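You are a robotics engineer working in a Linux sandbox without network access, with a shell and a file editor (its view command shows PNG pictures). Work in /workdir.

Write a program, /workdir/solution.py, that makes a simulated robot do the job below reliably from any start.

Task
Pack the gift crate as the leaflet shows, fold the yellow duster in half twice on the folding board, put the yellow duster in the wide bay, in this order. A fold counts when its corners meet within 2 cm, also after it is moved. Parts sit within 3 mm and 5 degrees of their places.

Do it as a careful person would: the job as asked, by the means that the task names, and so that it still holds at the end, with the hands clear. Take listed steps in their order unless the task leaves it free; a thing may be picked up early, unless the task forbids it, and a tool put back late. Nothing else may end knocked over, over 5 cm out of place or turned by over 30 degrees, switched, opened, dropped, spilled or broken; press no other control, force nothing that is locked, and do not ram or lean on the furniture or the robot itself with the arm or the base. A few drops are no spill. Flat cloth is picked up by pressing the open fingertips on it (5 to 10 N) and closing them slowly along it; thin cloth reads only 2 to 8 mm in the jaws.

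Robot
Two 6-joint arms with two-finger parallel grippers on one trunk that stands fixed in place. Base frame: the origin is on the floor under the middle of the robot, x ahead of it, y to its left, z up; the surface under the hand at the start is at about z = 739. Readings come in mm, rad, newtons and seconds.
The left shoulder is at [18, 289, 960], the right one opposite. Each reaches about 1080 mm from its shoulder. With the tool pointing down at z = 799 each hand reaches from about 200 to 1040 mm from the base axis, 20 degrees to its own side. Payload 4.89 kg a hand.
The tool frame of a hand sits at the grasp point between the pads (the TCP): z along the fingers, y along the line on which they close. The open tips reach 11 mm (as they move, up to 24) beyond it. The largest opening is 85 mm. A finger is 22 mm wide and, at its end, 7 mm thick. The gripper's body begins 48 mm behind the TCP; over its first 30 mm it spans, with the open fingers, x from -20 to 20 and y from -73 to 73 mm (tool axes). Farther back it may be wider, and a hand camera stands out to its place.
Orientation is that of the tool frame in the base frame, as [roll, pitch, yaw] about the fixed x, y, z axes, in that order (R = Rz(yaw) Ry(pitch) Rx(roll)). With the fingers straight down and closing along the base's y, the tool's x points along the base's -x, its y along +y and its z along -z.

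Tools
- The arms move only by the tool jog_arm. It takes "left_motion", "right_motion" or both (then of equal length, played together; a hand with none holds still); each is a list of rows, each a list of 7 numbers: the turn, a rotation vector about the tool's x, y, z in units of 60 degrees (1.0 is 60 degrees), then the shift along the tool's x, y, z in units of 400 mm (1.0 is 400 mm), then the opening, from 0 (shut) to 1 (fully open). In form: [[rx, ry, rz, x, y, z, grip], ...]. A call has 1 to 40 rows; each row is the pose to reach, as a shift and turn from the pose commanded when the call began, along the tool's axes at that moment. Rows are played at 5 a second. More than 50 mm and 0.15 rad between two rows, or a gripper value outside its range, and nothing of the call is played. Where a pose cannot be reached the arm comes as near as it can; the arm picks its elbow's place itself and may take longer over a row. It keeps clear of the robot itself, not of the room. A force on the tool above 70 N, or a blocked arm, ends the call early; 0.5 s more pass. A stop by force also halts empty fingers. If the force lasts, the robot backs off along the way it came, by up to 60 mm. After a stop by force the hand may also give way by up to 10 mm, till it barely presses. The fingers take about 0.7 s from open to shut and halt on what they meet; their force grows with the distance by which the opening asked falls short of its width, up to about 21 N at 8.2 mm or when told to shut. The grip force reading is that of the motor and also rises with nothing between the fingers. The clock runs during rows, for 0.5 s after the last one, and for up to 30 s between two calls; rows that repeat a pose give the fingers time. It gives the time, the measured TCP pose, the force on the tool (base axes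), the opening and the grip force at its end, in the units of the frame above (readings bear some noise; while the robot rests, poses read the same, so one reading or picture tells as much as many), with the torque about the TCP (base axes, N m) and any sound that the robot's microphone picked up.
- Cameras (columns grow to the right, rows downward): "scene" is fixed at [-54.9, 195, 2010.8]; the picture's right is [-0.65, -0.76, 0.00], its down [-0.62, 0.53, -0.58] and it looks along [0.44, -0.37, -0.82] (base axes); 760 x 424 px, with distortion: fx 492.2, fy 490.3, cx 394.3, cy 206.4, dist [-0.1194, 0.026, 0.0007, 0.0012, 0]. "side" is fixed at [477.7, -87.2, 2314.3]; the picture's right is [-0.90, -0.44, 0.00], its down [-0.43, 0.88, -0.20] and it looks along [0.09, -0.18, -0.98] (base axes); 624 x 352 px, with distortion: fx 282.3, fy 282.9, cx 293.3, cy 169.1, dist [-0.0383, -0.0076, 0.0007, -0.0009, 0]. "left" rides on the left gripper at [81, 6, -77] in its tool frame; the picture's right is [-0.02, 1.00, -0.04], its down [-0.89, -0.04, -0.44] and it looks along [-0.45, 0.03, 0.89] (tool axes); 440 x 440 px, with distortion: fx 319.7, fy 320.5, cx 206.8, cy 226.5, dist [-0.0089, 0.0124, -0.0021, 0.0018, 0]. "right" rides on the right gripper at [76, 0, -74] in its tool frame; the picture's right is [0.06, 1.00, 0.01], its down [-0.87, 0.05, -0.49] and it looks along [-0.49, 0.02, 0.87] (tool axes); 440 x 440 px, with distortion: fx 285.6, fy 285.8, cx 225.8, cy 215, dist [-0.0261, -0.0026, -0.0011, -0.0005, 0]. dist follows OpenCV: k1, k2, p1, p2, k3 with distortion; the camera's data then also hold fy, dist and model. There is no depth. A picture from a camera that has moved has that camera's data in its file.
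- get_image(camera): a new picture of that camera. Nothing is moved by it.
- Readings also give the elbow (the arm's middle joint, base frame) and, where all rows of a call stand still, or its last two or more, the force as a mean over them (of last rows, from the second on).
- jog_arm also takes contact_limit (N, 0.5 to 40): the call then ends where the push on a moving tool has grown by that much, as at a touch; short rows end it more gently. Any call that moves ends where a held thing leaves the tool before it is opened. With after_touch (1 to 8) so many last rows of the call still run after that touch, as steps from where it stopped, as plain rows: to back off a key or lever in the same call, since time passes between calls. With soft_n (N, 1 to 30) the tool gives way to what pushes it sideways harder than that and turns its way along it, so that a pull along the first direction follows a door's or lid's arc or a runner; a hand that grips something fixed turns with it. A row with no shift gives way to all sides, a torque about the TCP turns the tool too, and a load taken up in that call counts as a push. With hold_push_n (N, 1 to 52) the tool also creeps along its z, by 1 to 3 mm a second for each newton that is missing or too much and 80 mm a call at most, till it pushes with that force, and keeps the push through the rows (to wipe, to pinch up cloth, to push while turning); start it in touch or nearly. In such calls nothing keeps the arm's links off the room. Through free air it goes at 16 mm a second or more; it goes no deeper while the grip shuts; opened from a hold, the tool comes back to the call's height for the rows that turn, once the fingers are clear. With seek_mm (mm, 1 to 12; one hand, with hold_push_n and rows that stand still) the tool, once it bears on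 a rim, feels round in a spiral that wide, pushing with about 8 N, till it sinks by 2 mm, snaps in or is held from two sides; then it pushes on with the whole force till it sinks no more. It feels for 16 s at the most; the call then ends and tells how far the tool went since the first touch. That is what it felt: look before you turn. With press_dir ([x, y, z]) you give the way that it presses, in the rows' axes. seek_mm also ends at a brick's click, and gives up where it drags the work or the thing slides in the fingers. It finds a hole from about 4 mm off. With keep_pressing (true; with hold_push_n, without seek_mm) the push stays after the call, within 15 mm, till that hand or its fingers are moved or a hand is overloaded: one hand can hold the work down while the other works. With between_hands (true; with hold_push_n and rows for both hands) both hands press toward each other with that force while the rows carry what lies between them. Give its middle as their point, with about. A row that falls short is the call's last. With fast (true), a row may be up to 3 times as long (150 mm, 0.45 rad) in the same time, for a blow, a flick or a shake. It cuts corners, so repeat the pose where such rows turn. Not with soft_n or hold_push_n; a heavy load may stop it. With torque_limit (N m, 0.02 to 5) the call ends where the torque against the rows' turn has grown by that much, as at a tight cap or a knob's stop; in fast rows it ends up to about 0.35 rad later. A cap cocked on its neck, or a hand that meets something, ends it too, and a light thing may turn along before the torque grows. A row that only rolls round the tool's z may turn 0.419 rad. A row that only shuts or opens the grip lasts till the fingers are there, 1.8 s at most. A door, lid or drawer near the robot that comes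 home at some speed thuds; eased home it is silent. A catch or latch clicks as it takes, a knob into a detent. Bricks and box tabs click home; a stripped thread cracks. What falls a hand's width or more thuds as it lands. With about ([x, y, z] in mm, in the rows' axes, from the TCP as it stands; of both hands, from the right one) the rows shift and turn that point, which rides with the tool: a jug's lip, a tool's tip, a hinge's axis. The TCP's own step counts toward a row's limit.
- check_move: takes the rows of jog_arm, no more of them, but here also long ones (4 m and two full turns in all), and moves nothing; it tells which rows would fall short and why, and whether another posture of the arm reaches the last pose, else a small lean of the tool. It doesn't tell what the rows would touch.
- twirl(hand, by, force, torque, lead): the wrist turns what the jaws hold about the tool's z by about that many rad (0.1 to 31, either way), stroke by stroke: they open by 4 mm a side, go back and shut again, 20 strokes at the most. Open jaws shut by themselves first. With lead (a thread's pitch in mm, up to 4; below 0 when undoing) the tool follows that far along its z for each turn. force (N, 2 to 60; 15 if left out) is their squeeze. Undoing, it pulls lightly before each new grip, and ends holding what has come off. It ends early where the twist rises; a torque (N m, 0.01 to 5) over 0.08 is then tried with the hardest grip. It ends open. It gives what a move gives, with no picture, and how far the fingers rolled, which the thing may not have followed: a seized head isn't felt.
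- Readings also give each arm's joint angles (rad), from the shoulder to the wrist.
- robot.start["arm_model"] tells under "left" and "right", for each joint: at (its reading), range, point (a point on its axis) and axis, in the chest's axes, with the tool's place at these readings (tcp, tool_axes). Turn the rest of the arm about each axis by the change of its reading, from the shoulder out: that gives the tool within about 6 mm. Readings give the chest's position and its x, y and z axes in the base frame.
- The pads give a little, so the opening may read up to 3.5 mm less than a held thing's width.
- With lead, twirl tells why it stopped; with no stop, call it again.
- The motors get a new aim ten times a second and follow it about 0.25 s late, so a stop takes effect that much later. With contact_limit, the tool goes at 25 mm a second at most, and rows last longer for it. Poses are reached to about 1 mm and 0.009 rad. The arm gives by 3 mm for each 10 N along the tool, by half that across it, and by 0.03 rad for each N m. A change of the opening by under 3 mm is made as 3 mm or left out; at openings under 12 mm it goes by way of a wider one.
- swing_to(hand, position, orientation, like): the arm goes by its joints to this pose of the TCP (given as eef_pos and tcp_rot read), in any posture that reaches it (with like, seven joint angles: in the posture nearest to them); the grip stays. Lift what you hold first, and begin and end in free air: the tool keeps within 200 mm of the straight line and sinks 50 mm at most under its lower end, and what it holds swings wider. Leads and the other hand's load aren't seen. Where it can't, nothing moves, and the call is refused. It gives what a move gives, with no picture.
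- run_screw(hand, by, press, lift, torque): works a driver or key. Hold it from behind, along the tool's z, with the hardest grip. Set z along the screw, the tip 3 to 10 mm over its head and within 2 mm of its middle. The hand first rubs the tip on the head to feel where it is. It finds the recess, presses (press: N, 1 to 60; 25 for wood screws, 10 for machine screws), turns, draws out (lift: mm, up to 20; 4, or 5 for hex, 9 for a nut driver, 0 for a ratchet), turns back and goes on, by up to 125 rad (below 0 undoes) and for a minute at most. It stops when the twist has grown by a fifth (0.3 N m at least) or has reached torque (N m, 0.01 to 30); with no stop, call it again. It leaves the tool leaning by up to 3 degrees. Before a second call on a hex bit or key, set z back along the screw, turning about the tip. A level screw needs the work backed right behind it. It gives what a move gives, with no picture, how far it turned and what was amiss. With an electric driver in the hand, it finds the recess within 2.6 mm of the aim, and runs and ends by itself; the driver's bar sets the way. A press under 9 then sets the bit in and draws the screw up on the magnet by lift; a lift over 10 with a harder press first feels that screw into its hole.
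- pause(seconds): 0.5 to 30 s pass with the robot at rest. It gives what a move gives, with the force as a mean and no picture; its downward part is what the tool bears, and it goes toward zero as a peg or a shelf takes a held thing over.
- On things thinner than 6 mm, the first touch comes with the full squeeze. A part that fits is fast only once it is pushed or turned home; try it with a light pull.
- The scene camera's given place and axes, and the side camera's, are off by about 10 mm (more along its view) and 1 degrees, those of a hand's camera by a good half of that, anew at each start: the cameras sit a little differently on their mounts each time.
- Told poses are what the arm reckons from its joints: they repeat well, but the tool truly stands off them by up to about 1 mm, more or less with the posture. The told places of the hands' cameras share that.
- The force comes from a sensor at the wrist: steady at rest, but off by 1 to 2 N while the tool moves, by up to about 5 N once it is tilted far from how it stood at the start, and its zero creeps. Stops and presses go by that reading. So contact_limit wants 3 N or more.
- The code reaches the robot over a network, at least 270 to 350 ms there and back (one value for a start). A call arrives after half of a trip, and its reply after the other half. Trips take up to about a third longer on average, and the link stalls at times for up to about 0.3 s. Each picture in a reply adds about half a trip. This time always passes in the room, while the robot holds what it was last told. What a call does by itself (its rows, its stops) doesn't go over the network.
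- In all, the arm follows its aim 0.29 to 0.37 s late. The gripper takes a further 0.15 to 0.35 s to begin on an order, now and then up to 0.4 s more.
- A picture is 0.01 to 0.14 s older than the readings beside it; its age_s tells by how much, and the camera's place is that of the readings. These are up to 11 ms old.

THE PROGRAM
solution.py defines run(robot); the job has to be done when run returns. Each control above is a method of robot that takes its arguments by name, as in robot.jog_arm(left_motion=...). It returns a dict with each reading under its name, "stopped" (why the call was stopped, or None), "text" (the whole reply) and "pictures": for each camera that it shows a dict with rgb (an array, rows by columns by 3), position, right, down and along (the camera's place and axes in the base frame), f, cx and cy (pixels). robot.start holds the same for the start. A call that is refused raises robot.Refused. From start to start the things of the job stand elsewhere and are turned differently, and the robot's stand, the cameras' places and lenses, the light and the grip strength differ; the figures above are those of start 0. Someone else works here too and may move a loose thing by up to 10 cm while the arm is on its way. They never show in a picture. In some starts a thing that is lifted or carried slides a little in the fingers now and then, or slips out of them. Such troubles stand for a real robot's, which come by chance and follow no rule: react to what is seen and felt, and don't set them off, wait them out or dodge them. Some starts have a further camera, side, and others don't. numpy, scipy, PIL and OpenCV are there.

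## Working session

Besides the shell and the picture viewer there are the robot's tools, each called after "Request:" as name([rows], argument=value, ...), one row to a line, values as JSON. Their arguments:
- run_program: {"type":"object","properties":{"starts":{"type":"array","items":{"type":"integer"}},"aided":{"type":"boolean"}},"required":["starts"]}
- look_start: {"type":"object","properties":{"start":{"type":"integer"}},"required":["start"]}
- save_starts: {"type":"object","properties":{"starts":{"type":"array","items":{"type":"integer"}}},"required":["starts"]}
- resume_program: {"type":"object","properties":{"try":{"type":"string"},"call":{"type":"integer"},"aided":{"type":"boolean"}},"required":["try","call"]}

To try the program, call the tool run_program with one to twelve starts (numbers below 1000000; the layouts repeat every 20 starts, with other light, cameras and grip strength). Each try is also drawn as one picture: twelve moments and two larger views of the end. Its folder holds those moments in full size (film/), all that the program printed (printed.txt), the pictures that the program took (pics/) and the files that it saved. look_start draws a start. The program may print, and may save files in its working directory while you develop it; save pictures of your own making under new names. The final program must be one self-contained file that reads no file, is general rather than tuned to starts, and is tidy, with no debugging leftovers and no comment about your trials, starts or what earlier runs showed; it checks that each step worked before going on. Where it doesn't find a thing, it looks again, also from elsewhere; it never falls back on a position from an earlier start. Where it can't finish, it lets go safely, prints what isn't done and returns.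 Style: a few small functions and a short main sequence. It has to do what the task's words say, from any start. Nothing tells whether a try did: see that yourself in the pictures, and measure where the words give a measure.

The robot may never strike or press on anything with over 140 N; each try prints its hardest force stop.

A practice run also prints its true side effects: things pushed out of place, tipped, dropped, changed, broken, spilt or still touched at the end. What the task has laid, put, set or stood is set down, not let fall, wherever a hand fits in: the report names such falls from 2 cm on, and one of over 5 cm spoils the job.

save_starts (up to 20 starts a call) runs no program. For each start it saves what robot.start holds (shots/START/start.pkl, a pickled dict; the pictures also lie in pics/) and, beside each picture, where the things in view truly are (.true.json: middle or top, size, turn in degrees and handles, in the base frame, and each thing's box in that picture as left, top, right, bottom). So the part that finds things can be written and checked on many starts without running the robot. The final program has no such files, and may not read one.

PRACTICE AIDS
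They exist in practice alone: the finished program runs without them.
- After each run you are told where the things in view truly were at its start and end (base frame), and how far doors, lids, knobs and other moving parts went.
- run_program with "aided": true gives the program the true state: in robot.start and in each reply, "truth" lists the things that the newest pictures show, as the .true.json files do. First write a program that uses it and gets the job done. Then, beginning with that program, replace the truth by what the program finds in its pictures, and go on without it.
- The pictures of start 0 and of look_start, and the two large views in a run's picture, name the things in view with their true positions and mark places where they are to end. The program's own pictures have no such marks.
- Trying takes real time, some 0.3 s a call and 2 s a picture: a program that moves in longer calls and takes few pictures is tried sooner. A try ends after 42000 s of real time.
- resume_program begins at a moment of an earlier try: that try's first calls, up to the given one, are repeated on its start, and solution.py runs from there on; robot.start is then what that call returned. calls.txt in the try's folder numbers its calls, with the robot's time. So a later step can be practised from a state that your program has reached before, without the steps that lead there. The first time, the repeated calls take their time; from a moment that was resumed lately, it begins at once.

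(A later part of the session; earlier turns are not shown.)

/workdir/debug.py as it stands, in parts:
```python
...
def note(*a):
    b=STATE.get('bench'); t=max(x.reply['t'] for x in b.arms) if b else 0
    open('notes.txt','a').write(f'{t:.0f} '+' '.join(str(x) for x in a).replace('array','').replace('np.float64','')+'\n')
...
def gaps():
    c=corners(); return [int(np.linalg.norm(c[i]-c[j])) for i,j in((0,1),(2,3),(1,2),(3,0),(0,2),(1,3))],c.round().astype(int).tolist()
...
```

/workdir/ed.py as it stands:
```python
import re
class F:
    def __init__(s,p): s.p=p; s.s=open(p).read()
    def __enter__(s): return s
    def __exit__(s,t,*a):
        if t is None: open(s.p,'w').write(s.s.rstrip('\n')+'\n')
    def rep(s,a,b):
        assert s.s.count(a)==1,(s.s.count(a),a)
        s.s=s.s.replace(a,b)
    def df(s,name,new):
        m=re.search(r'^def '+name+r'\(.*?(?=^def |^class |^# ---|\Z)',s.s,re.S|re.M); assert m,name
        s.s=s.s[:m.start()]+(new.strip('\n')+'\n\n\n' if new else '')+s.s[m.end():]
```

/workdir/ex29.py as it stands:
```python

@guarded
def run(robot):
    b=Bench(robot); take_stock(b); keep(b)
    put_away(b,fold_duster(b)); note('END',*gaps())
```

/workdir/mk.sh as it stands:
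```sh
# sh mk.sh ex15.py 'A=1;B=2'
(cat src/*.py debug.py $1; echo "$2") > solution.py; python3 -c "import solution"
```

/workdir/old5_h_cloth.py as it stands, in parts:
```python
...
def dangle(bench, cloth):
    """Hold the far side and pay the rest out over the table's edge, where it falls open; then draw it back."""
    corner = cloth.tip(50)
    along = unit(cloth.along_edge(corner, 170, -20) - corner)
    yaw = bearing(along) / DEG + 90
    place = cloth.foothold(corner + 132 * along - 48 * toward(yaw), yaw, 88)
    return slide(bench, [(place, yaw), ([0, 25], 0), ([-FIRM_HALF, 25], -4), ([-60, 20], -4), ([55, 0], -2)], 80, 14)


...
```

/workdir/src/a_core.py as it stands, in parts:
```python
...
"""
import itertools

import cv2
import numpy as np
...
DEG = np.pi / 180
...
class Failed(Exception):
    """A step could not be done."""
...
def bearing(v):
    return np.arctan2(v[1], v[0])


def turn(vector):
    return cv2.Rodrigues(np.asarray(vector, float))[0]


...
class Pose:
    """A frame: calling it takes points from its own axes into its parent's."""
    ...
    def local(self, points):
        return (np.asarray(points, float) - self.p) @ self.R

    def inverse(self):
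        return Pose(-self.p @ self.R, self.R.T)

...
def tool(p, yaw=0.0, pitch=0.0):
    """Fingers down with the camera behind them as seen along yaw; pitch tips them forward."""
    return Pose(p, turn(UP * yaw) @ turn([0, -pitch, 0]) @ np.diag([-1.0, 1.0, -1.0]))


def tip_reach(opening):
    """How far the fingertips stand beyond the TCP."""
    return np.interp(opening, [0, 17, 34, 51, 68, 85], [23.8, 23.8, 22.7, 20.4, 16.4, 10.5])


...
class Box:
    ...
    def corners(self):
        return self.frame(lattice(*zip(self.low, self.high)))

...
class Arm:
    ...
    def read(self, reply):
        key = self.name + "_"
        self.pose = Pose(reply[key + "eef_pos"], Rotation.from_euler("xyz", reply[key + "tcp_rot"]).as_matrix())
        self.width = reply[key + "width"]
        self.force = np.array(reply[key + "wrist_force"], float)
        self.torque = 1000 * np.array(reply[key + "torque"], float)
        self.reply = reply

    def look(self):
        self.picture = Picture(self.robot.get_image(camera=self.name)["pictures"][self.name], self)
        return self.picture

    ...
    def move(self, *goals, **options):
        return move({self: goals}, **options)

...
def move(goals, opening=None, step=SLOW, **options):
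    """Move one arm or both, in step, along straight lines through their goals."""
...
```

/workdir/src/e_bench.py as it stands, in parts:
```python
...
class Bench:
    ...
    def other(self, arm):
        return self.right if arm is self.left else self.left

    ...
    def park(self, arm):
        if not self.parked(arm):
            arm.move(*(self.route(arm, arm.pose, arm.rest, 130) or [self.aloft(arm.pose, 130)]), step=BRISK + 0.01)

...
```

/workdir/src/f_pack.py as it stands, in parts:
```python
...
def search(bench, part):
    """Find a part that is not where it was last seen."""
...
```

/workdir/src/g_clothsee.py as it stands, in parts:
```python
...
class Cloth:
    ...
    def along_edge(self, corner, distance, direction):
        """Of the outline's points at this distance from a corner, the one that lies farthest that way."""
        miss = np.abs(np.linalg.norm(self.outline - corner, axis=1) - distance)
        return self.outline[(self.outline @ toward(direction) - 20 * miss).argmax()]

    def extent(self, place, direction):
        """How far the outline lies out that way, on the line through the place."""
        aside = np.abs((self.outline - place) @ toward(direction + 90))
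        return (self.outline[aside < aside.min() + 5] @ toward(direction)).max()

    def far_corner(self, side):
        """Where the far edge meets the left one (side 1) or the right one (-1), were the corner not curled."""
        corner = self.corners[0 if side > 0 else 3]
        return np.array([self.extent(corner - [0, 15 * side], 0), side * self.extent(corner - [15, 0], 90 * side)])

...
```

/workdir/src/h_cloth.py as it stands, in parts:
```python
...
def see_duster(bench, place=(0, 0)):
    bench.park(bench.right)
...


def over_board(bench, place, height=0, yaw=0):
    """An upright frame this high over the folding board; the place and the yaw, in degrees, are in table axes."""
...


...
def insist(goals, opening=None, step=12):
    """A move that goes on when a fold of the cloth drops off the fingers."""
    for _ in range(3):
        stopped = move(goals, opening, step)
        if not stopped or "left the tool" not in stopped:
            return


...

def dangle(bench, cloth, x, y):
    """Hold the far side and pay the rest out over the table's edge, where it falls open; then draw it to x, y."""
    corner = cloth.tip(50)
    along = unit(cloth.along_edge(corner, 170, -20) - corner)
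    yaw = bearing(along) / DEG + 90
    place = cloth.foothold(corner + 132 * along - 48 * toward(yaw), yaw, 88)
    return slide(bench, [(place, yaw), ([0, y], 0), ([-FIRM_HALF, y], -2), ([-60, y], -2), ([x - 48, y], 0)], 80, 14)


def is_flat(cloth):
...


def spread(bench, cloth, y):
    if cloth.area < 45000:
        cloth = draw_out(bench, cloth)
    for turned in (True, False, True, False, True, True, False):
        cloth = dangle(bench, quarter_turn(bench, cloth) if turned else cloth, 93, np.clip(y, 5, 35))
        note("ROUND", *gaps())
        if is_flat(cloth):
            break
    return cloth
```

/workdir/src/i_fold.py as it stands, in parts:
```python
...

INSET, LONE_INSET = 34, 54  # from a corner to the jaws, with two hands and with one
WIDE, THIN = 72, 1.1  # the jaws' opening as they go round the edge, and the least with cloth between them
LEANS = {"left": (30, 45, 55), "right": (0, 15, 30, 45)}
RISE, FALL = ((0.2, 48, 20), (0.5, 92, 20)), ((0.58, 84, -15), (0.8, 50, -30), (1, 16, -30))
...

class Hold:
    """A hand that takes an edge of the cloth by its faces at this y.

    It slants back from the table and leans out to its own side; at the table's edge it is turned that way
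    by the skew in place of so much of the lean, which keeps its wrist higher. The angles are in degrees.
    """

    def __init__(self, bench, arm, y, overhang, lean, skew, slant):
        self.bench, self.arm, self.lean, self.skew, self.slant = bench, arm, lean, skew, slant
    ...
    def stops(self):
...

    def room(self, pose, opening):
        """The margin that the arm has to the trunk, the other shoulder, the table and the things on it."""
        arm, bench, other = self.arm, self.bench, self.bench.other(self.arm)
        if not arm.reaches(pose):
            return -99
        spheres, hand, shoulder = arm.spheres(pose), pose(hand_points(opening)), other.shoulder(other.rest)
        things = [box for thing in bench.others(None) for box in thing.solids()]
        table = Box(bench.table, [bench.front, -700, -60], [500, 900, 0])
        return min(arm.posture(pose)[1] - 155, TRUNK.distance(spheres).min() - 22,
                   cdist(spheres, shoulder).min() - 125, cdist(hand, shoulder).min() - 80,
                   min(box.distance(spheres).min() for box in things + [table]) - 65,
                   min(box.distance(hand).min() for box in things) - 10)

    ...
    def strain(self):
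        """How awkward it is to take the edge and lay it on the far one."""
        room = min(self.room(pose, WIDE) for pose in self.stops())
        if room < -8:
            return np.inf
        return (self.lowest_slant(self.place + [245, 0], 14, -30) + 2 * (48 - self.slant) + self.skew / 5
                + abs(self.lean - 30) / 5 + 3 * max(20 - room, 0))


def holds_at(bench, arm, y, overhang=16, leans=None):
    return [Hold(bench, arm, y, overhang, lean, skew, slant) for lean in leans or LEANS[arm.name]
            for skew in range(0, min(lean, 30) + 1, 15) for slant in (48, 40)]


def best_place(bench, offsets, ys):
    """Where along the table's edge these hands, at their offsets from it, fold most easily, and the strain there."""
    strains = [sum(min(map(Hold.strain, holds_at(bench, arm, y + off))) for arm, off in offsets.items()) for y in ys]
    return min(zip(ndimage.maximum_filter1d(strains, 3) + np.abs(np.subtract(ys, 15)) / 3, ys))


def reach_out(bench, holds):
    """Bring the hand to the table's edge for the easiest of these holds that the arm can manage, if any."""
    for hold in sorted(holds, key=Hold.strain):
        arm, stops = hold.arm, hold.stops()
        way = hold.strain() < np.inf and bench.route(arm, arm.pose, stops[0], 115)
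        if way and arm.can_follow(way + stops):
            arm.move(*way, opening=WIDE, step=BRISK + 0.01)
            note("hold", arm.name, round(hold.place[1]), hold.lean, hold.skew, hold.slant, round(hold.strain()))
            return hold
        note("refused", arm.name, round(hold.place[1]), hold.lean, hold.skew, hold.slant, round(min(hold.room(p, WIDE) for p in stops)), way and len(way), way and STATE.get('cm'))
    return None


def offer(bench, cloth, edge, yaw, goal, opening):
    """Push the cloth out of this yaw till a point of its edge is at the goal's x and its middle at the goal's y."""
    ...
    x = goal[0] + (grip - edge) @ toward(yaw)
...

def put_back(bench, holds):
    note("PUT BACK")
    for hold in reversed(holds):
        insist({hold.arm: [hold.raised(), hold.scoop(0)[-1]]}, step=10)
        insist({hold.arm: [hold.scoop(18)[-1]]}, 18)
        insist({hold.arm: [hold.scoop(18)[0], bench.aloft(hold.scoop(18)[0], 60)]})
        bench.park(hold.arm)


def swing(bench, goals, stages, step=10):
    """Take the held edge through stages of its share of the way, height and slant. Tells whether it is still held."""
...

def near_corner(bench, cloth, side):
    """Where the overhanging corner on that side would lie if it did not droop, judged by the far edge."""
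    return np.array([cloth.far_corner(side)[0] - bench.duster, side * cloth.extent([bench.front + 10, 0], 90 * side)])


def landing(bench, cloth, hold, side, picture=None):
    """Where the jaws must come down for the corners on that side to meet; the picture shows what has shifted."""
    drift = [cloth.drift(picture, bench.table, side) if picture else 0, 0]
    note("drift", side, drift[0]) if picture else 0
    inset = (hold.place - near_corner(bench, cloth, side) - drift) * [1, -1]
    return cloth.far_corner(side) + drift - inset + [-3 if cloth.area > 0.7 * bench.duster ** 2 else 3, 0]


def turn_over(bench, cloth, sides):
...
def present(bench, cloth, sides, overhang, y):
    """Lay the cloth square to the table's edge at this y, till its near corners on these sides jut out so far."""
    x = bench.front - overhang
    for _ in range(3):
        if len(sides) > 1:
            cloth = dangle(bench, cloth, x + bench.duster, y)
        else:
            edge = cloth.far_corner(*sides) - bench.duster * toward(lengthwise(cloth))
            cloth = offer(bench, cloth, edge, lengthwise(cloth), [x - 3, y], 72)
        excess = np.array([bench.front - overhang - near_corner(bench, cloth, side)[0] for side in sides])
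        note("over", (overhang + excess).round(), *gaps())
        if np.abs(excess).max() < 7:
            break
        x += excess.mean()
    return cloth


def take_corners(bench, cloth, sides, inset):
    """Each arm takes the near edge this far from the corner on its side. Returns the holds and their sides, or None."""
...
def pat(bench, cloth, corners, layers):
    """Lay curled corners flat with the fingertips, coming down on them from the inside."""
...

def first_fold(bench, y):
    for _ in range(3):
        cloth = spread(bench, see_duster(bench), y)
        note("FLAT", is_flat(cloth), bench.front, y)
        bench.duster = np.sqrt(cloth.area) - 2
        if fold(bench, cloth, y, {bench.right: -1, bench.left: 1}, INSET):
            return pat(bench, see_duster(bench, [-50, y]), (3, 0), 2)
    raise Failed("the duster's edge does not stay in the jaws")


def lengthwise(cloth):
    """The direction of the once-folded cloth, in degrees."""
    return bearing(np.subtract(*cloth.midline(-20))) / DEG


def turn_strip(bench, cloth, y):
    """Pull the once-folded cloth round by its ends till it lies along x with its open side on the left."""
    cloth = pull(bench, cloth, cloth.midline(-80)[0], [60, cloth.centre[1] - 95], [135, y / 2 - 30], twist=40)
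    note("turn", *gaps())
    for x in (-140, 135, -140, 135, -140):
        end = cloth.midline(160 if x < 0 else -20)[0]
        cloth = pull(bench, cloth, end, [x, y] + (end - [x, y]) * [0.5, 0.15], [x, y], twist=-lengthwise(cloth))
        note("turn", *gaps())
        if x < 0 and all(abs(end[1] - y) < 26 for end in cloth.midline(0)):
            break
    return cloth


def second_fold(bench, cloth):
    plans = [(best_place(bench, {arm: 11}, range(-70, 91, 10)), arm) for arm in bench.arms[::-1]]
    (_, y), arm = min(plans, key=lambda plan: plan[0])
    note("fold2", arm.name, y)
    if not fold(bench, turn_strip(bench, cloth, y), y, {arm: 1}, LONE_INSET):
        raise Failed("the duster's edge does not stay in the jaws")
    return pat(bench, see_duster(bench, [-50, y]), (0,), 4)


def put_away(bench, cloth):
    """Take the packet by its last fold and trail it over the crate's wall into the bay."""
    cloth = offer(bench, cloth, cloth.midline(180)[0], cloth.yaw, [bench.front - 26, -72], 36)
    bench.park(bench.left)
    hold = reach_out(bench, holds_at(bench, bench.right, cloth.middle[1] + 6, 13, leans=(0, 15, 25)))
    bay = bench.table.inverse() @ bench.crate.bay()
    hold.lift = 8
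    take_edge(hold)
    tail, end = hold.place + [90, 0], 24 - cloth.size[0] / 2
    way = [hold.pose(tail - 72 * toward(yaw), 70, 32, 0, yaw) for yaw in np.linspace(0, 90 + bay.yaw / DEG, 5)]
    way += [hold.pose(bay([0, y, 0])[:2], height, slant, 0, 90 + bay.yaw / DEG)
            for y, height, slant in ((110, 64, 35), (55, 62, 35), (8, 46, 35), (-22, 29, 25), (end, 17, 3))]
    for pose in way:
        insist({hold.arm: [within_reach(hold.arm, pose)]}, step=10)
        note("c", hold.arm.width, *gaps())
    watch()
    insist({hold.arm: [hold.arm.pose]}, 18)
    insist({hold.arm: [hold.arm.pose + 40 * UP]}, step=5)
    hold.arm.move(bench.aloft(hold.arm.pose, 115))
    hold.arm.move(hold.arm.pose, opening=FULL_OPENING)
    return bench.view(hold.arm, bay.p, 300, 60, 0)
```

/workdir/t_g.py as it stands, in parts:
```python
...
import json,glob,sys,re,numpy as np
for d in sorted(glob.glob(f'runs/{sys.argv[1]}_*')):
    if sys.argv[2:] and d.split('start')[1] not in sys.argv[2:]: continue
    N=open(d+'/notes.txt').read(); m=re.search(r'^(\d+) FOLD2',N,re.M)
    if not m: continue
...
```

```bash
cd /workdir; cat > csum.py <<'EOF'
# compact cloth summary: python3 csum.py RUN
import glob,re,sys
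for d in sorted(glob.glob(f'runs/{sys.argv[1]}_*'),key=lambda d:int(re.search(r'start(\d+)',d)[1])):
    try: N=open(d+'/notes.txt').read().split('\n')
    except OSError: print(d,'no notes'); continue
    o=[d.split('start')[1]+':']
    for l in N:
        w=l.split()
        if len(w)<2: continue
        g=re.search(r'\[([^\]]*)\]',l); g=g and re.findall(r'-?\d+',g[1]); k=w[1]
        if k=='ROUND': o.append('r')
        elif k=='FLAT': o.append('flat' if w[2]=='True' else 'NOTFLAT')
        elif k=='over': o.append('o'+'/'.join(g))
        elif k=='took': o.append('w'+w[2]+('(%d)'%max(map(int,g)) if max(map(int,g))<150 else ''))
        elif k=='FOLD1': o.append('F1='+'/'.join(map(str,sorted(map(int,g))[:2])))
        elif k=='fold2': o.append(w[2][0].upper()+w[3])
        elif k in('FOLD2','END'): m=max(map(int,g)); o.append(f'{k}={m}'+'*'*(m>19)+(f' t{w[0]}' if k=='END' else ''))
        elif k=='CRASH': o.append('CRASH '+'>'.join(re.findall(r"\('(\w+)',",l))+l[l.rindex(')] ')+2:][:90])
        elif k=='!!' and 'left the tool' not in l and 'None' not in l or k=='>>': o.append('{'+l[:110]+'}')
        elif k.isupper() and k not in('PLAN','SET'): o.append(' '.join(w[1:4])[:30])
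    print(*o)
EOF
python3 csum.py 070
```

```text
2: r flat o21/10 o25/24 o15/13 w1.7 w2.5 F1=11/20 L80 o21 w2.0 FOLD2=30* CRASH run>put_away AttributeError("'NoneType' object has no attribute 'lift' and no __dict__ for setting new
8: r r r r r flat o23/11 w1.6 w1.6 F1=12/14 L90 o22 w2.0 FOLD2=33* w5.2(57) END=36* t790
10: r r flat o22/26 o13/19 w1.6 w1.6 F1=5/7 R10 o19 w1.9 FOLD2=8 ON END 9.0 w3.2(25) END=30* t584
16: r flat o16/28 o14/9 o23/14 w1.7 w1.7 F1=6/9 R10 o20 w2.0 FOLD2=10 w3.1(11) END=7 t573
17: r r flat o23/13 w1.7 w1.7 F1=6/11 R10 o21 w2.0 FOLD2=15 w3.5(12) END=11 t549
18: r flat o26/12 o21/11 ON END 11.5 w1.6 w1.6 F1=9/17 R-70 o22 w1.9 FOLD2=20* w3.5(27) END=20* t601
19: r flat o14/24 o11/22 w1.5 w1.5 F1=8/11 R10 o19 w2.0 FOLD2=18 w3.5(15) END=9 t538
25: r flat o23/21 w0.0 PUT BACK o17/28 o18/24 w2.0 w2.0 F1=8/44 L90 o21 w2.0 FOLD2=18 w3.3(18) END=13 t660
29: r flat o23/14 w1.7 w1.7 F1=4/16 L70 o20 w2.0 FOLD2=22* w3.5(12) END=11 t588
32: r flat o18/18 w0.0 PUT BACK o21/23 w0.0 PUT BACK o13/18 w0.0 PUT BACK o17/22 w0.0 PUT BACK o22/23 w0.0 PUT BACK CRASH run>fold_duster>first_fold>fold Failed("the duster's edge is not to be had")
33: r r r r r flat o26/15 o21/8 o27/15 w1.8 w1.8 F1=6/9 L30 o18 w2.4 FOLD2=18 w2.4(33) END=29* t762
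63: r r r flat o28/13 o23/10 w1.7 w1.7 {417 !! right the arm fell short [-14.35  -0.04 -17.65] insist swing} {417 !! left the arm fell short [-11.85  -0.29 -14.22] insist swing} {417 >> right hand OOR: row 3 (row 3: the arm would meet the other arm; short by 6.0 mm and 0.052 rad)} F1=3/5 R-60 o21 w2.0 FOLD2=7 ON END 10.9 w2.8(21) END=18 t669
```

```bash
cd /workdir; python3 t_g.py 070 2 8 10 18 29 33 63 19 25 | cut -c1-120; for s in 2 8 29 18; do echo $s; grep -B14 FOLD2 runs/070_start$s/notes.txt | grep -E 'took| p (0.5|1|1.05) |FOLD2|drift' | sed 's/\] \[[^]]*\] \[\[/] [[/' | cut -c1-130; done
```

```text
runs/070_start10
   507 see_duster   [42, 71, 5] [[0, 0, 0], [-3, -8, 1], [2, -2, 1], [-4, 0, 2]]
   528 see_duster   [-100, -4, 5] [[0, 0, 0], [-4, -8, 1], [1, -3, 1], [-4, -5, 3]]
   548 take_edge    [-105, -7, 5] [[0, 0, 0], [-4, -8, 1], [0, -3, 1], [-5, -4, 4]]
   553 take_edge    [-108, -7, 5] [[0, 0, 0], [-4, -8, 1], [1, -2, 1], [-17, 14, 4]]
   584 run          [-151, -237, 6] [[0, 0, 0], [12, 4, 1], [1, 6, 0], [-12, -16, 1]]
runs/070_start18
   526 see_duster   [33, -13, 5] [[0, 0, 0], [-5, 3, 0], [15, 6, 0], [1, 9, 2]]
   548 see_duster   [-111, -17, 5] [[0, 0, 0], [-5, 3, 0], [14, 7, 0], [-1, 10, 2]]
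   570 take_edge    [-111, -15, 5] [[0, 0, 0], [-6, 1, 1], [5, 5, 1], [-21, 10, 3]]
   601 run          [-123, -253, 6] [[0, 0, 0], [4, -3, 1], [4, 6, 2], [3, -14, 3]]
runs/070_start19
   469 see_duster   [38, 76, 5] [[0, 0, 0], [-7, 0, 1], [11, -3, 1], [2, 0, 2]]
   489 see_duster   [-110, -7, 5] [[0, 0, 0], [-7, 0, 1], [11, -3, 1], [2, 0, 2]]
   509 take_edge    [-110, -7, 5] [[0, 0, 0], [-7, -1, 1], [8, -3, 2], [-2, 0, 2]]
   538 run          [-141, -214, 6] [[0, 0, 0], [0, -5, 1], [1, 4, 2], [0, -4, 2]]
runs/070_start2
   556 see_duster   [32, 143, 6] [[0, 0, 0], [-3, 1, 2], [14, -5, 6], [15, -24, 3]]
   582 see_duster   [-109, -18, 6] [[0, 0, 0], [-2, 0, 1], [12, -3, 7], [10, -19, 4]]
runs/070_start25
   586 see_duster   [41, 164, 5] [[-6, -17, 1], [-7, -15, 2], [0, 0, 0], [4, -15, 4]]
   608 see_duster   [-103, -3, 6] [[-7, -17, 0], [-8, -15, 1], [0, 0, 0], [2, -16, 4]]
   628 take_edge    [-110, 1, 6] [[-4, -18, 0], [-7, -16, 0], [0, 0, 0], [0, -14, 3]]
   660 run          [-155, -228, 9] [[12, 0, -2], [12, -5, -1], [0, 0, 0], [11, 2, 0]]
runs/070_start29
   508 see_duster   [31, 133, 5] [[0, 0, 0], [3, -3, 1], [19, -4, 2], [19, -12, 2]]
   534 see_duster   [-117, -7, 5] [[0, 0, 0], [3, -3, 1], [17, -2, 3], [16, -10, 3]]
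   555 take_edge    [-119, -6, 5] [[0, 0, 0], [2, -3, 1], [12, -1, 2], [9, -8, 3]]
   587 run          [-125, -228, 6] [[0, 0, 0], [1, 0, 1], [0, 8, 3], [7, 8, 4]]
runs/070_start33
   691 see_duster   [39, 93, 6] [[0, 2, 1], [-17, -2, 7], [0, 0, 0], [-11, 6, 1]]
   712 see_duster   [-93, -7, 6] [[-3, -3, 1], [-20, -4, 7], [0, 0, 0], [-11, -1, 1]]
   732 take_edge    [-97, -8, 6] [[-2, -5, 1], [-33, 0, 9], [0, 0, 0], [-10, -1, 2]]
   761 run          [-138, -228, 7] [[3, -3, 1], [-2, -28, 9], [0, 0, 0], [5, -7, 1]]
runs/070_start63
   591 see_duster   [44, 0, 6] [[-7, 4, 1], [0, 0, 0], [-2, 6, 2], [-6, 1, 0]]
   611 see_duster   [-102, -13, 7] [[-6, 4, 0], [0, 0, 0], [-3, 7, 1], [-5, 1, -1]]
   630 take_edge    [-104, -11, 7] [[-3, 2, 0], [0, 0, 0], [-14, 10, 3], [-2, -1, -1]]
   636 take_edge    [-118, -8, 8] [[-1, 2, -1], [0, 0, 0], [-15, 15, 2], [0, 0, -2]]
   668 run          [-113, -199, 8] [[-2, 0, -1], [0, 0, 0], [-14, -11, 1], [0, 1, -1]]
runs/070_start8
   714 see_duster   [37, 157, 6] [[0, 0, 0], [-18, -8, 8], [10, -23, 0], [6, -7, 1]]
   738 see_duster   [-114, -2, 6] [[0, 0, 0], [-20, -9, 8], [13, -23, 0], [7, -7, 1]]
   758 take_edge    [-131, -4, 6] [[0, 0, 0], [-20, -9, 9], [35, -25, 0], [11, -5, 1]]
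   790 run          [-110, -221, 7] [[0, 0, 0], [9, -17, 12], [19, 18, 4], [6, 0, 2]]
2
518 took 2.0 [10, 20, 255, 258, 259, 254] [[32, 142, 6], [29, 141, 16], [-227, 142, 14], [-226, 122, 18]]
526 p 0.5 [2.0] [[32, 142, 6], [29, 141, 16], [-105, 139, 111], [-101, 119, 115]]
526 drift 1 2
533 p 1 [2.0] [[32, 142, 6], [30, 142, 10], [36, 136, 35], [37, 116, 38]]
540 p 1.05 [16.0] [[32, 143, 6], [29, 143, 8], [46, 136, 13], [47, 119, 9]]
556 FOLD2 [3, 18, 18, 28, 16, 30] [[32, 143, 6], [29, 144, 8], [46, 137, 12], [47, 119, 9]]
8
675 took 2.0 [23, 27, 255, 250, 262, 245] [[-222, 152, 25], [-217, 133, 13], [39, 135, 6], [28, 160, 8]]
683 p 0.5 [2.0] [[-93, 156, 112], [-98, 137, 102], [39, 135, 6], [31, 157, 8]]
683 drift 1 -2
691 p 1 [2.0] [[32, 160, 28], [22, 142, 28], [46, 134, 6], [43, 151, 10]]
697 p 1.05 [16.0] [[36, 158, 6], [18, 149, 14], [46, 134, 6], [43, 151, 7]]
714 FOLD2 [21, 16, 33, 9, 25, 25] [[37, 157, 6], [18, 150, 14], [46, 134, 6], [43, 151, 7]]
29
469 took 2.0 [5, 15, 253, 252, 250, 255] [[30, 133, 5], [34, 129, 7], [-219, 132, 21], [-221, 117, 23]]
477 p 0.5 [2.0] [[30, 133, 5], [33, 128, 7], [-96, 132, 108], [-97, 117, 113]]
477 drift 1 0
484 p 1 [2.0] [[32, 133, 5], [36, 129, 6], [41, 129, 28], [39, 117, 37]]
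491 p 1.05 [15.9] [[31, 133, 5], [35, 130, 6], [50, 129, 7], [50, 120, 7]]
508 FOLD2 [4, 8, 15, 22, 19, 17] [[31, 133, 5], [35, 130, 6], [50, 129, 7], [50, 121, 7]]
18
484 took 1.9 [16, 10, 254, 259, 268, 245] [[34, -13, 5], [21, -3, 6], [-234, -8, 12], [-225, -9, 6]]
492 p 0.5 [1.9] [[33, -13, 5], [20, -4, 6], [-100, -9, 118], [-97, -7, 108]]
492 drift 1 -2
499 p 1 [1.9] [[33, -13, 5], [28, -10, 6], [38, -8, 34], [30, -7, 29]]
505 p 1.05 [16.0] [[33, -13, 5], [28, -10, 5], [48, -7, 5], [34, -4, 7]]
527 FOLD2 [6, 14, 20, 9, 15, 8] [[33, -13, 5], [28, -10, 5], [48, -7, 5], [34, -4, 7]]
```

```bash
cd /workdir && grep -E 'FLAT|ROUND|over|took' runs/070_start32/notes.txt | head -5 | cut -c1-150; python3 t_by.py 0.75 4 '070_start32:spread:-1' '070_start32:present:0' '070_start32:take_edge:0' '070_start25:take_edge:0' '070_start[28]:present:-1'  '070_start[28]:pat:-1' '070_start25:pat:0' '070_start33:pat:0,1' '070_start18:pat:-1'
```

```text
227 ROUND [244, 256, 252, 255, 365, 347] [[92, -115, 5], [-152, -112, 14], [-170, 141, 10], [87, 141, 8]]
227 FLAT True -204.5 10
255 over [18. 18.] [251, 257, 251, 258, 367, 353] [[29, -115, 5], [-221, -105, -15], [-227, 147, -10], [30, 144, 8]]
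276 took 0.0 [248, 258, 254, 258, 367, 353] [[29, -115, 5], [-218, -107, -16], [-227, 147, -12], [30, 144, 8]]
318 over [21. 23.] [248, 249, 252, 259, 361, 352] [[27, -95, 5], [-220, -88, -18], [-223, 164, -24], [25, 164, 8]]
```

View /workdir/v/a.png

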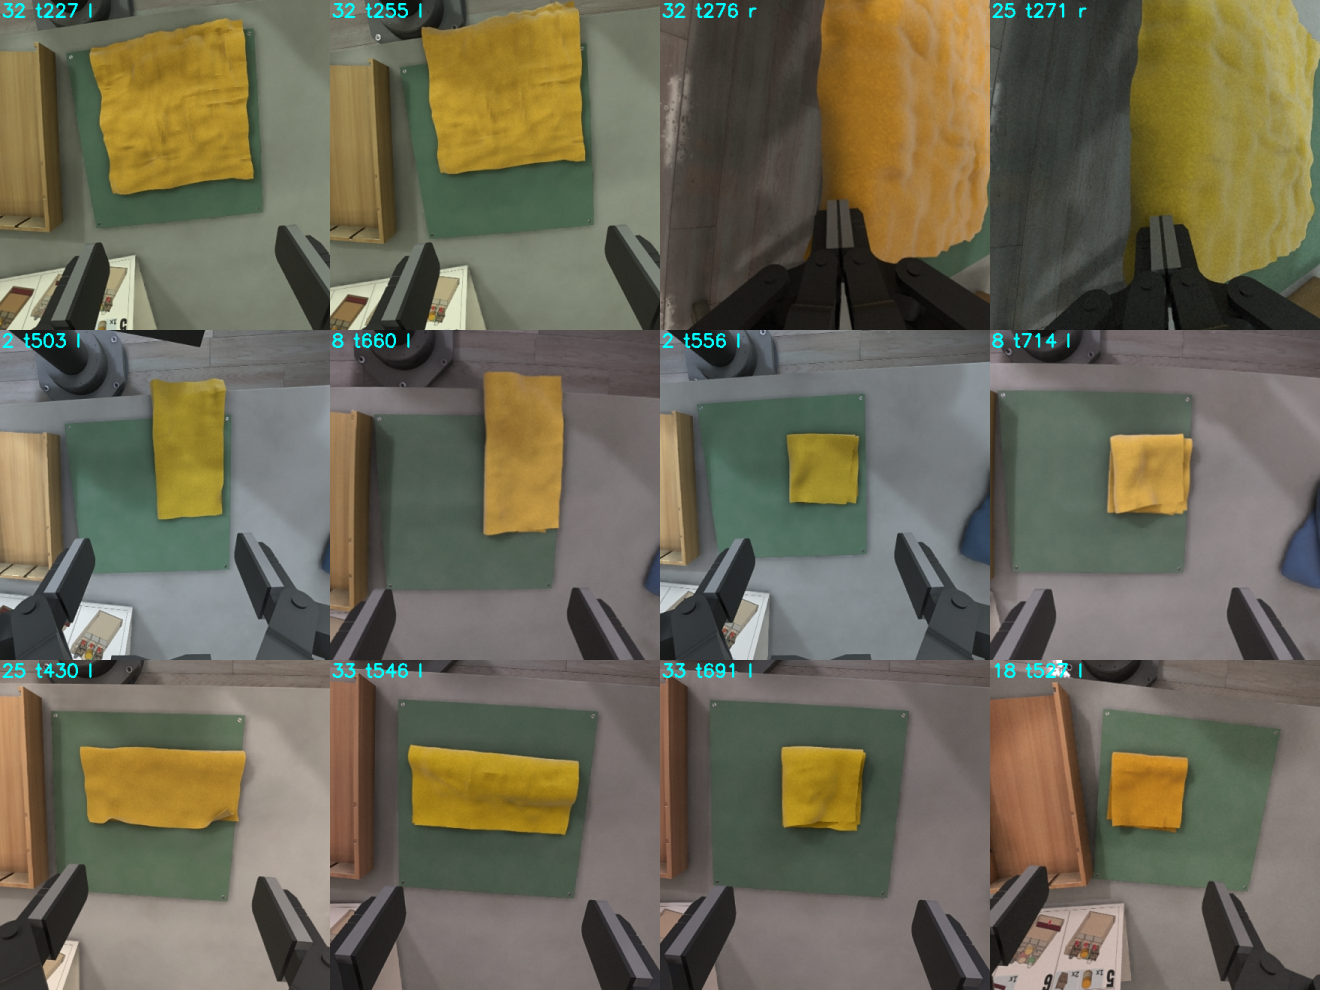

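```bash
cd /workdir && cat > t_bias.py <<'EOF'
# signed fold errors: python3 t_bias.py RUN...
import glob,re,sys,numpy as np
C=lambda l:np.array(eval(l[l.index('[['):]))
for r in sys.argv[1:]:
  for d in sorted(glob.glob(f'runs/{r}_*'),key=lambda d:int(re.search(r'start(\d+)',d)[1])):
    N=open(d+'/notes.txt').read().split('\n'); o='%s %3s'%(r,d.split('start')[1]); T=[];H=[]
    for l in N:
        w=l.split()
        if len(w)<2: continue
        if w[1]=='over': ov=re.findall(r'-?\d+',re.search(r'\[([^\]]*)\]',l)[1])
        if w[1]=='took': T.append((w[2],C(l)))
        if w[1]=='hold': H.append(w[2][0]+'/'.join(w[4:7]))
        if w[1]=='p' and w[2]=='1': P=C(l)
        if w[1]=='FOLD1':
            c,t=C(l),T[-1][1]; near=sorted(np.argsort(t[:,0])[:2],key=lambda i:t[i,1]); far=sorted(np.argsort(t[:,0])[2:],key=lambda i:t[i,1])
            for k in (0,1): e=c[near[k]]-c[far[k]]; o+=' | %-10s o%2s %3d %3d z%2d (%3d)'%(H[k-2],ov[k],*e,c[far[k],0]-t[far[k],0])
        if w[1]=='FOLD2':
            c,t=C(l),T[-1][1]; i=np.argsort(t[:,0]); e=c[i[:2]].mean(0)-c[i[2:]].mean(0); o+=' || %-10s o%2s %3d %3d (%3d)'%(H[-1],ov[0],*e[:2],(c-t)[i[2:],0].mean())
    print(o)
EOF
python3 t_bias.py 068 069 070
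```

```text
068   2 | r45/30/40  o21  -8   0 z10 ( 15) | l55/15/48  o11  11  -8 z-1 ( -4)
068   8 | r45/15/40  o26  -1  -4 z11 ( -1) | l45/0/48   o 6  -6  -9 z 4 ( 27) || r45/30/40  o16   3  -5 (  3)
068  10 | r0/0/48    o22   9   2 z 8 ( -1) | l45/15/48  o10  -6   1 z 2 ( 24) || r30/15/40  o22  -2   1 ( 26)
068  14 | r45/30/48  o19   4   3 z 1 ( 10) | l45/15/48  o11   6   4 z 1 (  7) || l45/0/48   o17   8  -1 (  4)
068  15 | r0/0/48    o15  -1   4 z 5 (  4) | l55/30/48  o17  10  -2 z 1 (  1) || r45/30/48  o20   9  -5 (  2)
068  16 | r0/0/48    o14 -61  22 z 5 (-11) | l55/15/48  o21 -44  -7 z-5 ( 44) || r0/0/48    o19 -68  18 (  6)
068  17 | r30/0/48   o14  -1   9 z 6 ( 11) | l55/30/48  o17   7   5 z 1 ( -1) || r30/0/48   o21  -6   1 (  6)
068  18
068  19 | r30/0/48   o13   1   4 z 5 (  5) | l45/0/48   o19  10   2 z 1 (  2) || r45/30/48  o21   8  -3 (  1)
068  63 | r30/15/40  o20   1   6 z 5 (  8) | l45/0/48   o13  -1  -1 z 1 (  5) || r30/15/40  o20   6   0 (  1)
069   2
069   8 | r45/15/40  o28   4   7 z19 ( -2) | l45/0/48   o22  -8  -3 z 8 ( 18)
069  10 | r0/0/48    o27  10   1 z 9 (  0) | l45/15/48  o15   1  -4 z 2 ( 19) || r30/15/40  o22   1   5 (  3)
069  16 | r0/0/48    o27 -11  18 z12 ( 30) | l55/0/48   o24  -9   6 z 1 ( -1) || r0/0/48    o20   1   7 ( 12)
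069  17
069  18
069  19 | r30/0/48   o24   4   9 z 2 (  7) | l45/0/48   o25   0   6 z 1 ( 15) || r45/30/48  o21   0  -5 (  1)
069  25 | r30/15/40  o31   6   2 z 2 ( 12) | l45/15/48  o20  20  -2 z 4 (  1) || l45/0/48   o22  -2   0 (  2)
069  29 | r45/15/48  o24  -2  -2 z 3 ( 16) | l45/0/48   o24  11  -8 z19 ( -1)
069  32
069  33 | r30/0/48   o20   4   3 z 2 ( 14) | l45/15/48  o22  11  10 z 5 ( -1) || l45/0/48   o21 -10  -5 (  6)
069  63
070   2 | r45/30/40  o15  -1   1 z11 ( 20) | l55/15/48  o13  20  -3 z 0 ( -3) || l45/0/48   o21  16 -15 (  0)
070   8 | r30/30/40  o23  11   1 z 3 (  6) | l45/0/48   o11  12   5 z 7 (  3) || l55/15/48  o22 -17  11 ( 11)
070  10 | r0/0/48    o13   1   4 z 3 (  3) | l45/15/48  o19   7   1 z 3 (  6) || r30/30/40  o19   0   3 ( 10)
070  16 | r0/0/48    o23  -7  -4 z 3 (  8) | l55/15/48  o14   0  -6 z 2 ( -2) || r0/0/48    o20   6   2 ( -3)
070  17 | r30/15/48  o23   0   3 z 6 ( 11) | l55/30/48  o13  11   2 z 1 ( -1) || r30/0/48   o21  10   0 (  1)
070  18 | r45/15/40  o21  13  10 z 0 (  3) | l45/0/48   o11   5   8 z 1 (  0) || r45/15/48  o22  10   6 (  3)
070  19 | r30/0/48   o11   3  11 z 3 (  9) | l45/15/48  o22   0   8 z 3 ( 13) || r45/30/48  o19  10  -1 (  4)
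070  25 | r30/15/40  o18   1   5 z 7 (  2) | l45/15/48  o24 -25 -27 z27 (  8) || l45/0/48   o21   9   8 (  3)
070  29 | r45/15/48  o23  -2  -4 z 2 ( 12) | l45/15/48  o14  15  -7 z 0 ( -2) || l55/15/48  o20  17  -6 (  1)
070  32
070  33 | r30/15/48  o27   1   6 z 2 ( 17) | l45/15/48  o15   7   7 z 1 (  1) || l45/0/48   o18  -3  -3 (  3)
070  63 | r15/0/40   o23   3  -1 z 2 (  1) | l45/0/48   o10  -3  -2 z 4 ( 19) || r30/15/40  o21   5   1 (  1)
```

```bash
cd /workdir && grep -A12 FOLD2 runs/070_start2/notes.txt | grep -E 'refused' | cut -c1-260 | head -6; cat > t_e7.py <<'EOF'
from t_lay import *
for b in B:
    if b.s%20 not in (2,3,8,18,5,13,10,16): continue
    L,R=b.arms; L.rest=tool(b.table([-790,b.table.local(L.base)[1]+400,300]),120*DEG); o=[]
    for y in range(-110,-10,10):
        hs=holds_at(b,R,y,13,leans=(0,15,25)); h=max(hs,key=lambda h:min(min(h.room(p,72) for p in h.stops()),15)+h.slant/100-h.lean/1000)
        o.append('%d:%d/%d/%d r%d'%(y,h.lean,h.skew,h.slant,min(h.room(p,72) for p in h.stops())))
    print(b.s%20,*o)
EOF
python3 t_e7.py; grep -c refused runs/070*/notes.txt; grep -h refused runs/070*/notes.txt | cut -c1-200 | head -20
```

```text
588 refused right -72 15 0 40 8 15 right hand would fall short: row 22 (row 22: the arm would meet the robot's body; short by 11.0 mm and 0.0 rad; another posture of the arm reaches the last pose)
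588 refused right -72 25 0 40 -6 15 right hand would fall short: row 18, 19, 22 (row 18: the arm would meet the robot's body; short by 21.0 mm and 0.052 rad; another posture of the arm reaches the last pose)
588 refused right -72 0 0 48 -53 False False
588 refused right -72 0 0 40 -49 False False
588 refused right -72 15 0 48 -13 False False
588 refused right -72 15 15 48 -14 False False
2 -110:15/0/40 r10 -100:15/0/40 r8 -90:15/0/40 r7 -80:15/0/40 r7 -70:15/0/40 r8 -60:15/0/40 r0 -50:25/0/40 r-5 -40:25/15/40 r-5 -30:25/0/40 r-5 -20:25/0/40 r-4
3 -110:0/0/40 r21 -100:0/0/40 r20 -90:0/0/40 r20 -80:0/0/40 r19 -70:15/0/40 r20 -60:15/0/40 r19 -50:15/0/40 r18 -40:15/0/40 r18 -30:15/0/40 r17 -20:15/0/40 r16
5 -110:0/0/40 r36 -100:0/0/40 r36 -90:0/0/40 r36 -80:0/0/40 r37 -70:0/0/40 r33 -60:0/0/40 r26 -50:0/0/40 r19 -40:15/0/40 r15 -30:15/0/40 r15 -20:15/0/40 r15
8 -110:0/0/40 r32 -100:0/0/40 r40 -90:0/0/40 r38 -80:0/0/40 r29 -70:0/0/40 r21 -60:15/0/40 r15 -50:15/0/40 r15 -40:15/0/40 r16 -30:15/0/40 r16 -20:15/0/40 r16
10 -110:0/0/48 r36 -100:0/0/48 r36 -90:0/0/48 r36 -80:0/0/48 r37 -70:0/0/48 r37 -60:0/0/48 r33 -50:0/0/48 r26 -40:0/0/48 r20 -30:0/0/48 r15 -20:0/0/40 r28
13 -110:0/0/48 r19 -100:0/0/48 r19 -90:0/0/48 r18 -80:0/0/48 r18 -70:15/0/40 r42 -60:15/0/40 r41 -50:15/0/40 r41 -40:15/0/40 r40 -30:15/0/40 r40 -20:15/0/40 r39
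16 -110:0/0/48 r14 -100:0/0/48 r15 -90:0/0/48 r16 -80:0/0/48 r16 -70:0/0/48 r17 -60:0/0/48 r18 -50:0/0/48 r18 -40:0/0/48 r19 -30:0/0/48 r19 -20:0/0/48 r20
18 -110:0/0/40 r42 -100:0/0/40 r42 -90:0/0/40 r43 -80:0/0/40 r43 -70:0/0/40 r43 -60:0/0/40 r44 -50:0/0/40 r44 -40:0/0/40 r45 -30:0/0/40 r40 -20:0/0/48 r15
runs/070_start10/notes.txt:0
runs/070_start16/notes.txt:0
runs/070_start17/notes.txt:0
runs/070_start18/notes.txt:0
runs/070_start19/notes.txt:0
runs/070_start2/notes.txt:11
runs/070_start25/notes.txt:0
runs/070_start29/notes.txt:0
runs/070_start32/notes.txt:0
runs/070_start33/notes.txt:0
runs/070_start63/notes.txt:0
runs/070_start8/notes.txt:0
332 refused left 86 45 0 48 18 17 left hand would fall short: row 17, 18, 19, 20, 21, 22, 23, 24, 25 (row 17: the arm would meet the robot's body; short by 5.0 mm and 0.0 rad; another posture of the a
588 refused right -72 15 0 40 8 15 right hand would fall short: row 22 (row 22: the arm would meet the robot's body; short by 11.0 mm and 0.0 rad; another posture of the arm reaches the last pose)
588 refused right -72 25 0 40 -6 15 right hand would fall short: row 18, 19, 22 (row 18: the arm would meet the robot's body; short by 21.0 mm and 0.052 rad; another posture of the arm reaches the las
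588 refused right -72 0 0 48 -53 False False
588 refused right -72 0 0 40 -49 False False
588 refused right -72 15 0 48 -13 False False
588 refused right -72 15 15 48 -14 False False
588 refused right -72 15 15 40 -14 False False
588 refused right -72 25 0 48 -33 False False
588 refused right -72 25 15 48 -20 False False
588 refused right -72 25 15 40 -9 False False
```

```bash
cd /workdir && python3 - <<'EOF'
from ed import F
with F('src/h_cloth.py') as f:
    f.rep('def dangle(bench, cloth, x, y):','def dangle(bench, cloth, y):')
    f.rep('''then draw it to x, y."""''','''then draw it back."""''')
    f.rep("([x - 48, y], 0)], 80, 14)","([45, y], 0)], 80, 14)")
    f.rep("if turned else cloth, 93, np.clip","if turned else cloth, np.clip")
s=open('src/i_fold.py').read()
head=s[:s.index('class Hold')]; room=s[s.index('    def room('):s.index('def holds_at')]
def part(name):
    import re
    return re.search(r'^def '+name+r'\(.*?(?=^def |\Z)',s,re.S|re.M)[0].rstrip('\n')+'\n\n\n'
new=head.replace('INSET, LONE_INSET = 34, 54  # from a corner to the jaws, with two hands and with one\n','')
new=new.rstrip('\n')+'''

# Where the jaws shut, out from the table's edge and up from the board, and how deep they dive before.
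Bite = namedtuple("Bite", "out height depth")
PACKET_BITE = Bite(-14, 26, 22)  # lifted till it lies along the pads, lest they shift its layers
# The side of a corner (1 is left), how far from it the jaws take the edge, and how far short of the mark they land.
Corner = namedtuple("Corner", "side inset short")


def hem_bite(overhang):
    return Bite(*np.clip([0.4 * overhang - 1, 0.4 * overhang - 8, overhang + 7], [4, -4, 28], [12, 4, 38]))


class Hold:
    """A hand that takes an edge of the cloth by its faces at this y.

    It slants back from the table and leans out to its own side; at the table's edge it is turned that way
    by the skew in place of so much of the lean, which keeps its wrist higher. The angles are in degrees.
    """

    def __init__(self, bench, arm, y, bite, lean, skew, slant):
        self.bench, self.arm, self.bite, self.lean, self.skew, self.slant = bench, arm, bite, lean, skew, slant
        self.place = np.array([bench.front - bite.out, y])

    def pose(self, place, height, slant, opening=0, yaw=0, skew=0):
        """With the near fingertip at the place."""
        side, corner = self.arm.side, [np.clip(-self.lean / 2, -9, 9), 0, tip_reach(opening)]
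        frame = over_board(self.bench, place, height, yaw - side * skew) @ Pose([0, 0, 0], turn([0, -slant * DEG, 0]))
        return frame @ tool([opening / 2, 0, 0], side * 90 * DEG, (skew - self.lean) * DEG) @ Pose(corner).inverse()

    def scoop(self, opening=WIDE):
        """The way down in front of the table, up under the hanging edge, and on to where the jaws shut."""
        slant, front, (x, y), (_, top, depth) = self.slant, self.bench.front, self.place, self.bite
        stops = ((30, 20, 25), (28, -depth, slant - 10 * (slant > 40)), (4 + max(48 - slant, 0) / 5, -5 - depth, slant),
                 (4.5, -20, slant), (max(front - x, 4), min(top - 6, 2), slant), (front - x, top, slant))
        return [self.pose([front - out, y], height, slant, opening, 0, self.skew) for out, height, slant in stops]

    def raised(self):
        """Holding the edge up, out of the other arm's way."""
        return self.pose(self.place + [12, 0], max(self.bite.height, 14), 0)

    def stops(self):
        return self.scoop() + [self.scoop(0)[-1], self.raised()]

'''+room.replace('2 * (48 - self.slant)','1.5 * (56 - self.slant)')+'''def holds_at(bench, arm, y, bite=hem_bite(17), leans=None):
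    return [Hold(bench, arm, y, bite, lean, skew, slant) for lean in leans or LEANS[arm.name]
            for skew in range(0, min(lean, 30) + 1, 15) for slant in (56, 48, 40)]


'''+part('best_place')+part('reach_out')+part('offer')+'''def near_corner(bench, cloth, side):
    """Where the overhanging corner on that side would lie if it did not droop, judged by the far edge."""
    return np.array([cloth.far_corner(side)[0] - bench.duster, side * cloth.extent([bench.front + 10, 0], 90 * side)])


def near_edge(bench, cloth, corner):
    """The point of the near edge that is to be taken by this corner."""
    if cloth.outline[:, 0].min() < bench.front:
        return near_corner(bench, cloth, corner.side) - [3, corner.side * corner.inset]
    return cloth.along_edge(cloth.corners[1 if corner.side > 0 else 2], corner.inset, 180 + 45 * corner.side)


'''+part('lengthwise')+'''def present(bench, cloth, corners, overhang, y):
    """Push the cloth square to the table's edge at this y, till these corners jut out so far."""
    for _ in range(2):
        edge = np.array([near_edge(bench, cloth, corner) for corner in corners])
        yaw = bearing(edge[1] - edge[0]) / DEG - 90 if len(edge) > 1 else lengthwise(cloth)
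        cloth = offer(bench, cloth, edge.mean(0), yaw, [bench.front - overhang - 6, y], 72)
        excess = np.array([bench.front - overhang - near_corner(bench, cloth, corner.side)[0] for corner in corners])
        note("over", (overhang + excess).round(), *gaps())
        if np.abs(excess).max() < 8:
            break
    return cloth


def shut(hold, widths):
    for width in widths:
        insist({hold.arm: [hold.scoop(width)[-1]]}, width, step=5)


def take_edge(hold):
    """Scoop the edge up and shut the jaws on it. Tells whether they hold it."""
    if hold.arm.move(*hold.scoop()[1:], step=12):
        return False
    shut(hold, (54, 36, 18, 0))
    note("took", hold.arm.width, *gaps()); hold.arm.look()
    return hold.arm.width > THIN


def flatten_hem(hold):
    """A hem that stands on end between the pads would slip out: draw it flat."""
    if hold.arm.width > 7:
        shut(hold, [22])
        hold.place[0] -= 8
        shut(hold, (22, 0))
        note("ON END", hold.arm.width)
    return THIN < hold.arm.width < 7


'''+part('put_back')+'''def take_corners(bench, cloth, corners):
    """Each arm takes the near edge by its corner. Returns the holds with their corners, or None."""
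    holds = {}
    bench.park(bench.other(next(iter(corners))))
    for arm, corner in corners.items():
        x, y = near_corner(bench, cloth, corner.side)
        hold = reach_out(bench, holds_at(bench, arm, y - corner.side * corner.inset, hem_bite(bench.front - x)))
        if hold:
            holds[hold] = corner
        if not (hold and take_edge(hold) and flatten_hem(hold)):
            put_back(bench, holds)
            return None
        insist({arm: [hold.raised()]}, step=8)
    return holds


'''+part('swing')+'''def landing(bench, cloth, hold, corner, picture=None):
    """Where the jaws must come down for their corner to meet the far one; the picture shows what has shifted."""
    drift = cloth.drift(picture, bench.table, corner.side) if picture else 0
    inset = hold.place - near_corner(bench, cloth, corner.side)
    return cloth.far_corner(corner.side) + [2 * drift - corner.short, 0] - inset * [1, -1]


def turn_over(bench, cloth, holds):
    """Carry the held edge over like a page, so that the lower half stays put, and let go. Tells whether it held."""
    if not swing(bench, {hold: landing(bench, cloth, hold, corner) for hold, corner in holds.items()}, RISE):
        return False
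    goals = {hold: landing(bench, cloth, hold, corner, hold.arm.look()) for hold, corner in holds.items()}
    if not swing(bench, goals, FALL):
        return False
    insist({hold.arm: [hold.arm.pose] for hold in goals}, 16)
    return swing(bench, goals, ((1.09, 22, -30), (1.05, 70, 0)), step=7)


def fold(bench, cloth, y, corners):
    """Lay the near edge on the far one, each arm by its corner. Tells whether that worked; if not, it is laid back."""
    for shift, overhang in ((0, 17), (18, 13), (-18, 21)):
        cloth = present(bench, cloth, corners.values(), overhang, y + shift)
        holds = take_corners(bench, cloth, corners)
        if holds:
            if turn_over(bench, cloth, holds):
                return True
            insist({hold.arm: [hold.pose(hold.place + [x, 0], x, 20) for x in (100, 50)] for hold in holds})
            put_back(bench, holds)
            break
        cloth = see_duster(bench, [-50, y])
    return False


'''+part('pat')+'''def first_fold(bench, y):
    """Spread the duster and fold it with both hands; each new try brings another of its edges to the front."""
    for _ in range(4):
        cloth = spread(bench, see_duster(bench), y)
        note("FLAT", is_flat(cloth), bench.front, y)
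        bench.duster = np.sqrt(cloth.area) - 2
        if fold(bench, cloth, y, {bench.right: Corner(-1, 34, 3), bench.left: Corner(1, 34, 8)}):
            return pat(bench, see_duster(bench, [-50, y]), (3, 0), 2)
        dangle(bench, see_duster(bench), y)
    raise Failed("the duster's edge does not stay in the jaws")


'''+part('turn_strip')+'''def second_fold(bench, cloth):
    plans = [(best_place(bench, {arm: 11}, range(-70, 91, 10)), arm) for arm in bench.arms[::-1]]
    (_, y), arm = min(plans, key=lambda plan: plan[0])
    note("fold2", arm.name, y)
    if not fold(bench, turn_strip(bench, cloth, y), y, {arm: Corner(1, 54, 0)}):
        raise Failed("the duster's edge does not stay in the jaws")
    return pat(bench, see_duster(bench, [-50, y]), (0,), 4)


'''+part('put_away').replace('+ 6, 13, leans','+ 6, PACKET_BITE, leans').replace('    hold.lift = 8\n','').replace('hold.place + [90, 0]','hold.place + [72, 0]')
open('src/i_fold.py','w').write(new.rstrip('\n')+'\n')
with F('src/a_core.py') as f: f.rep('import itertools\n','import itertools\nfrom collections import namedtuple\n')
with F('src/h_cloth.py') as f:
    f.rep('''        if is_flat(cloth):
            break
    return cloth''','''        if is_flat(cloth):
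            break
    return dangle(bench, cloth, y) if abs(cloth.centre[1] - y) > 22 else cloth''')
EOF
sh mk.sh ex29.py '' && echo ok
```

```text
ok
```

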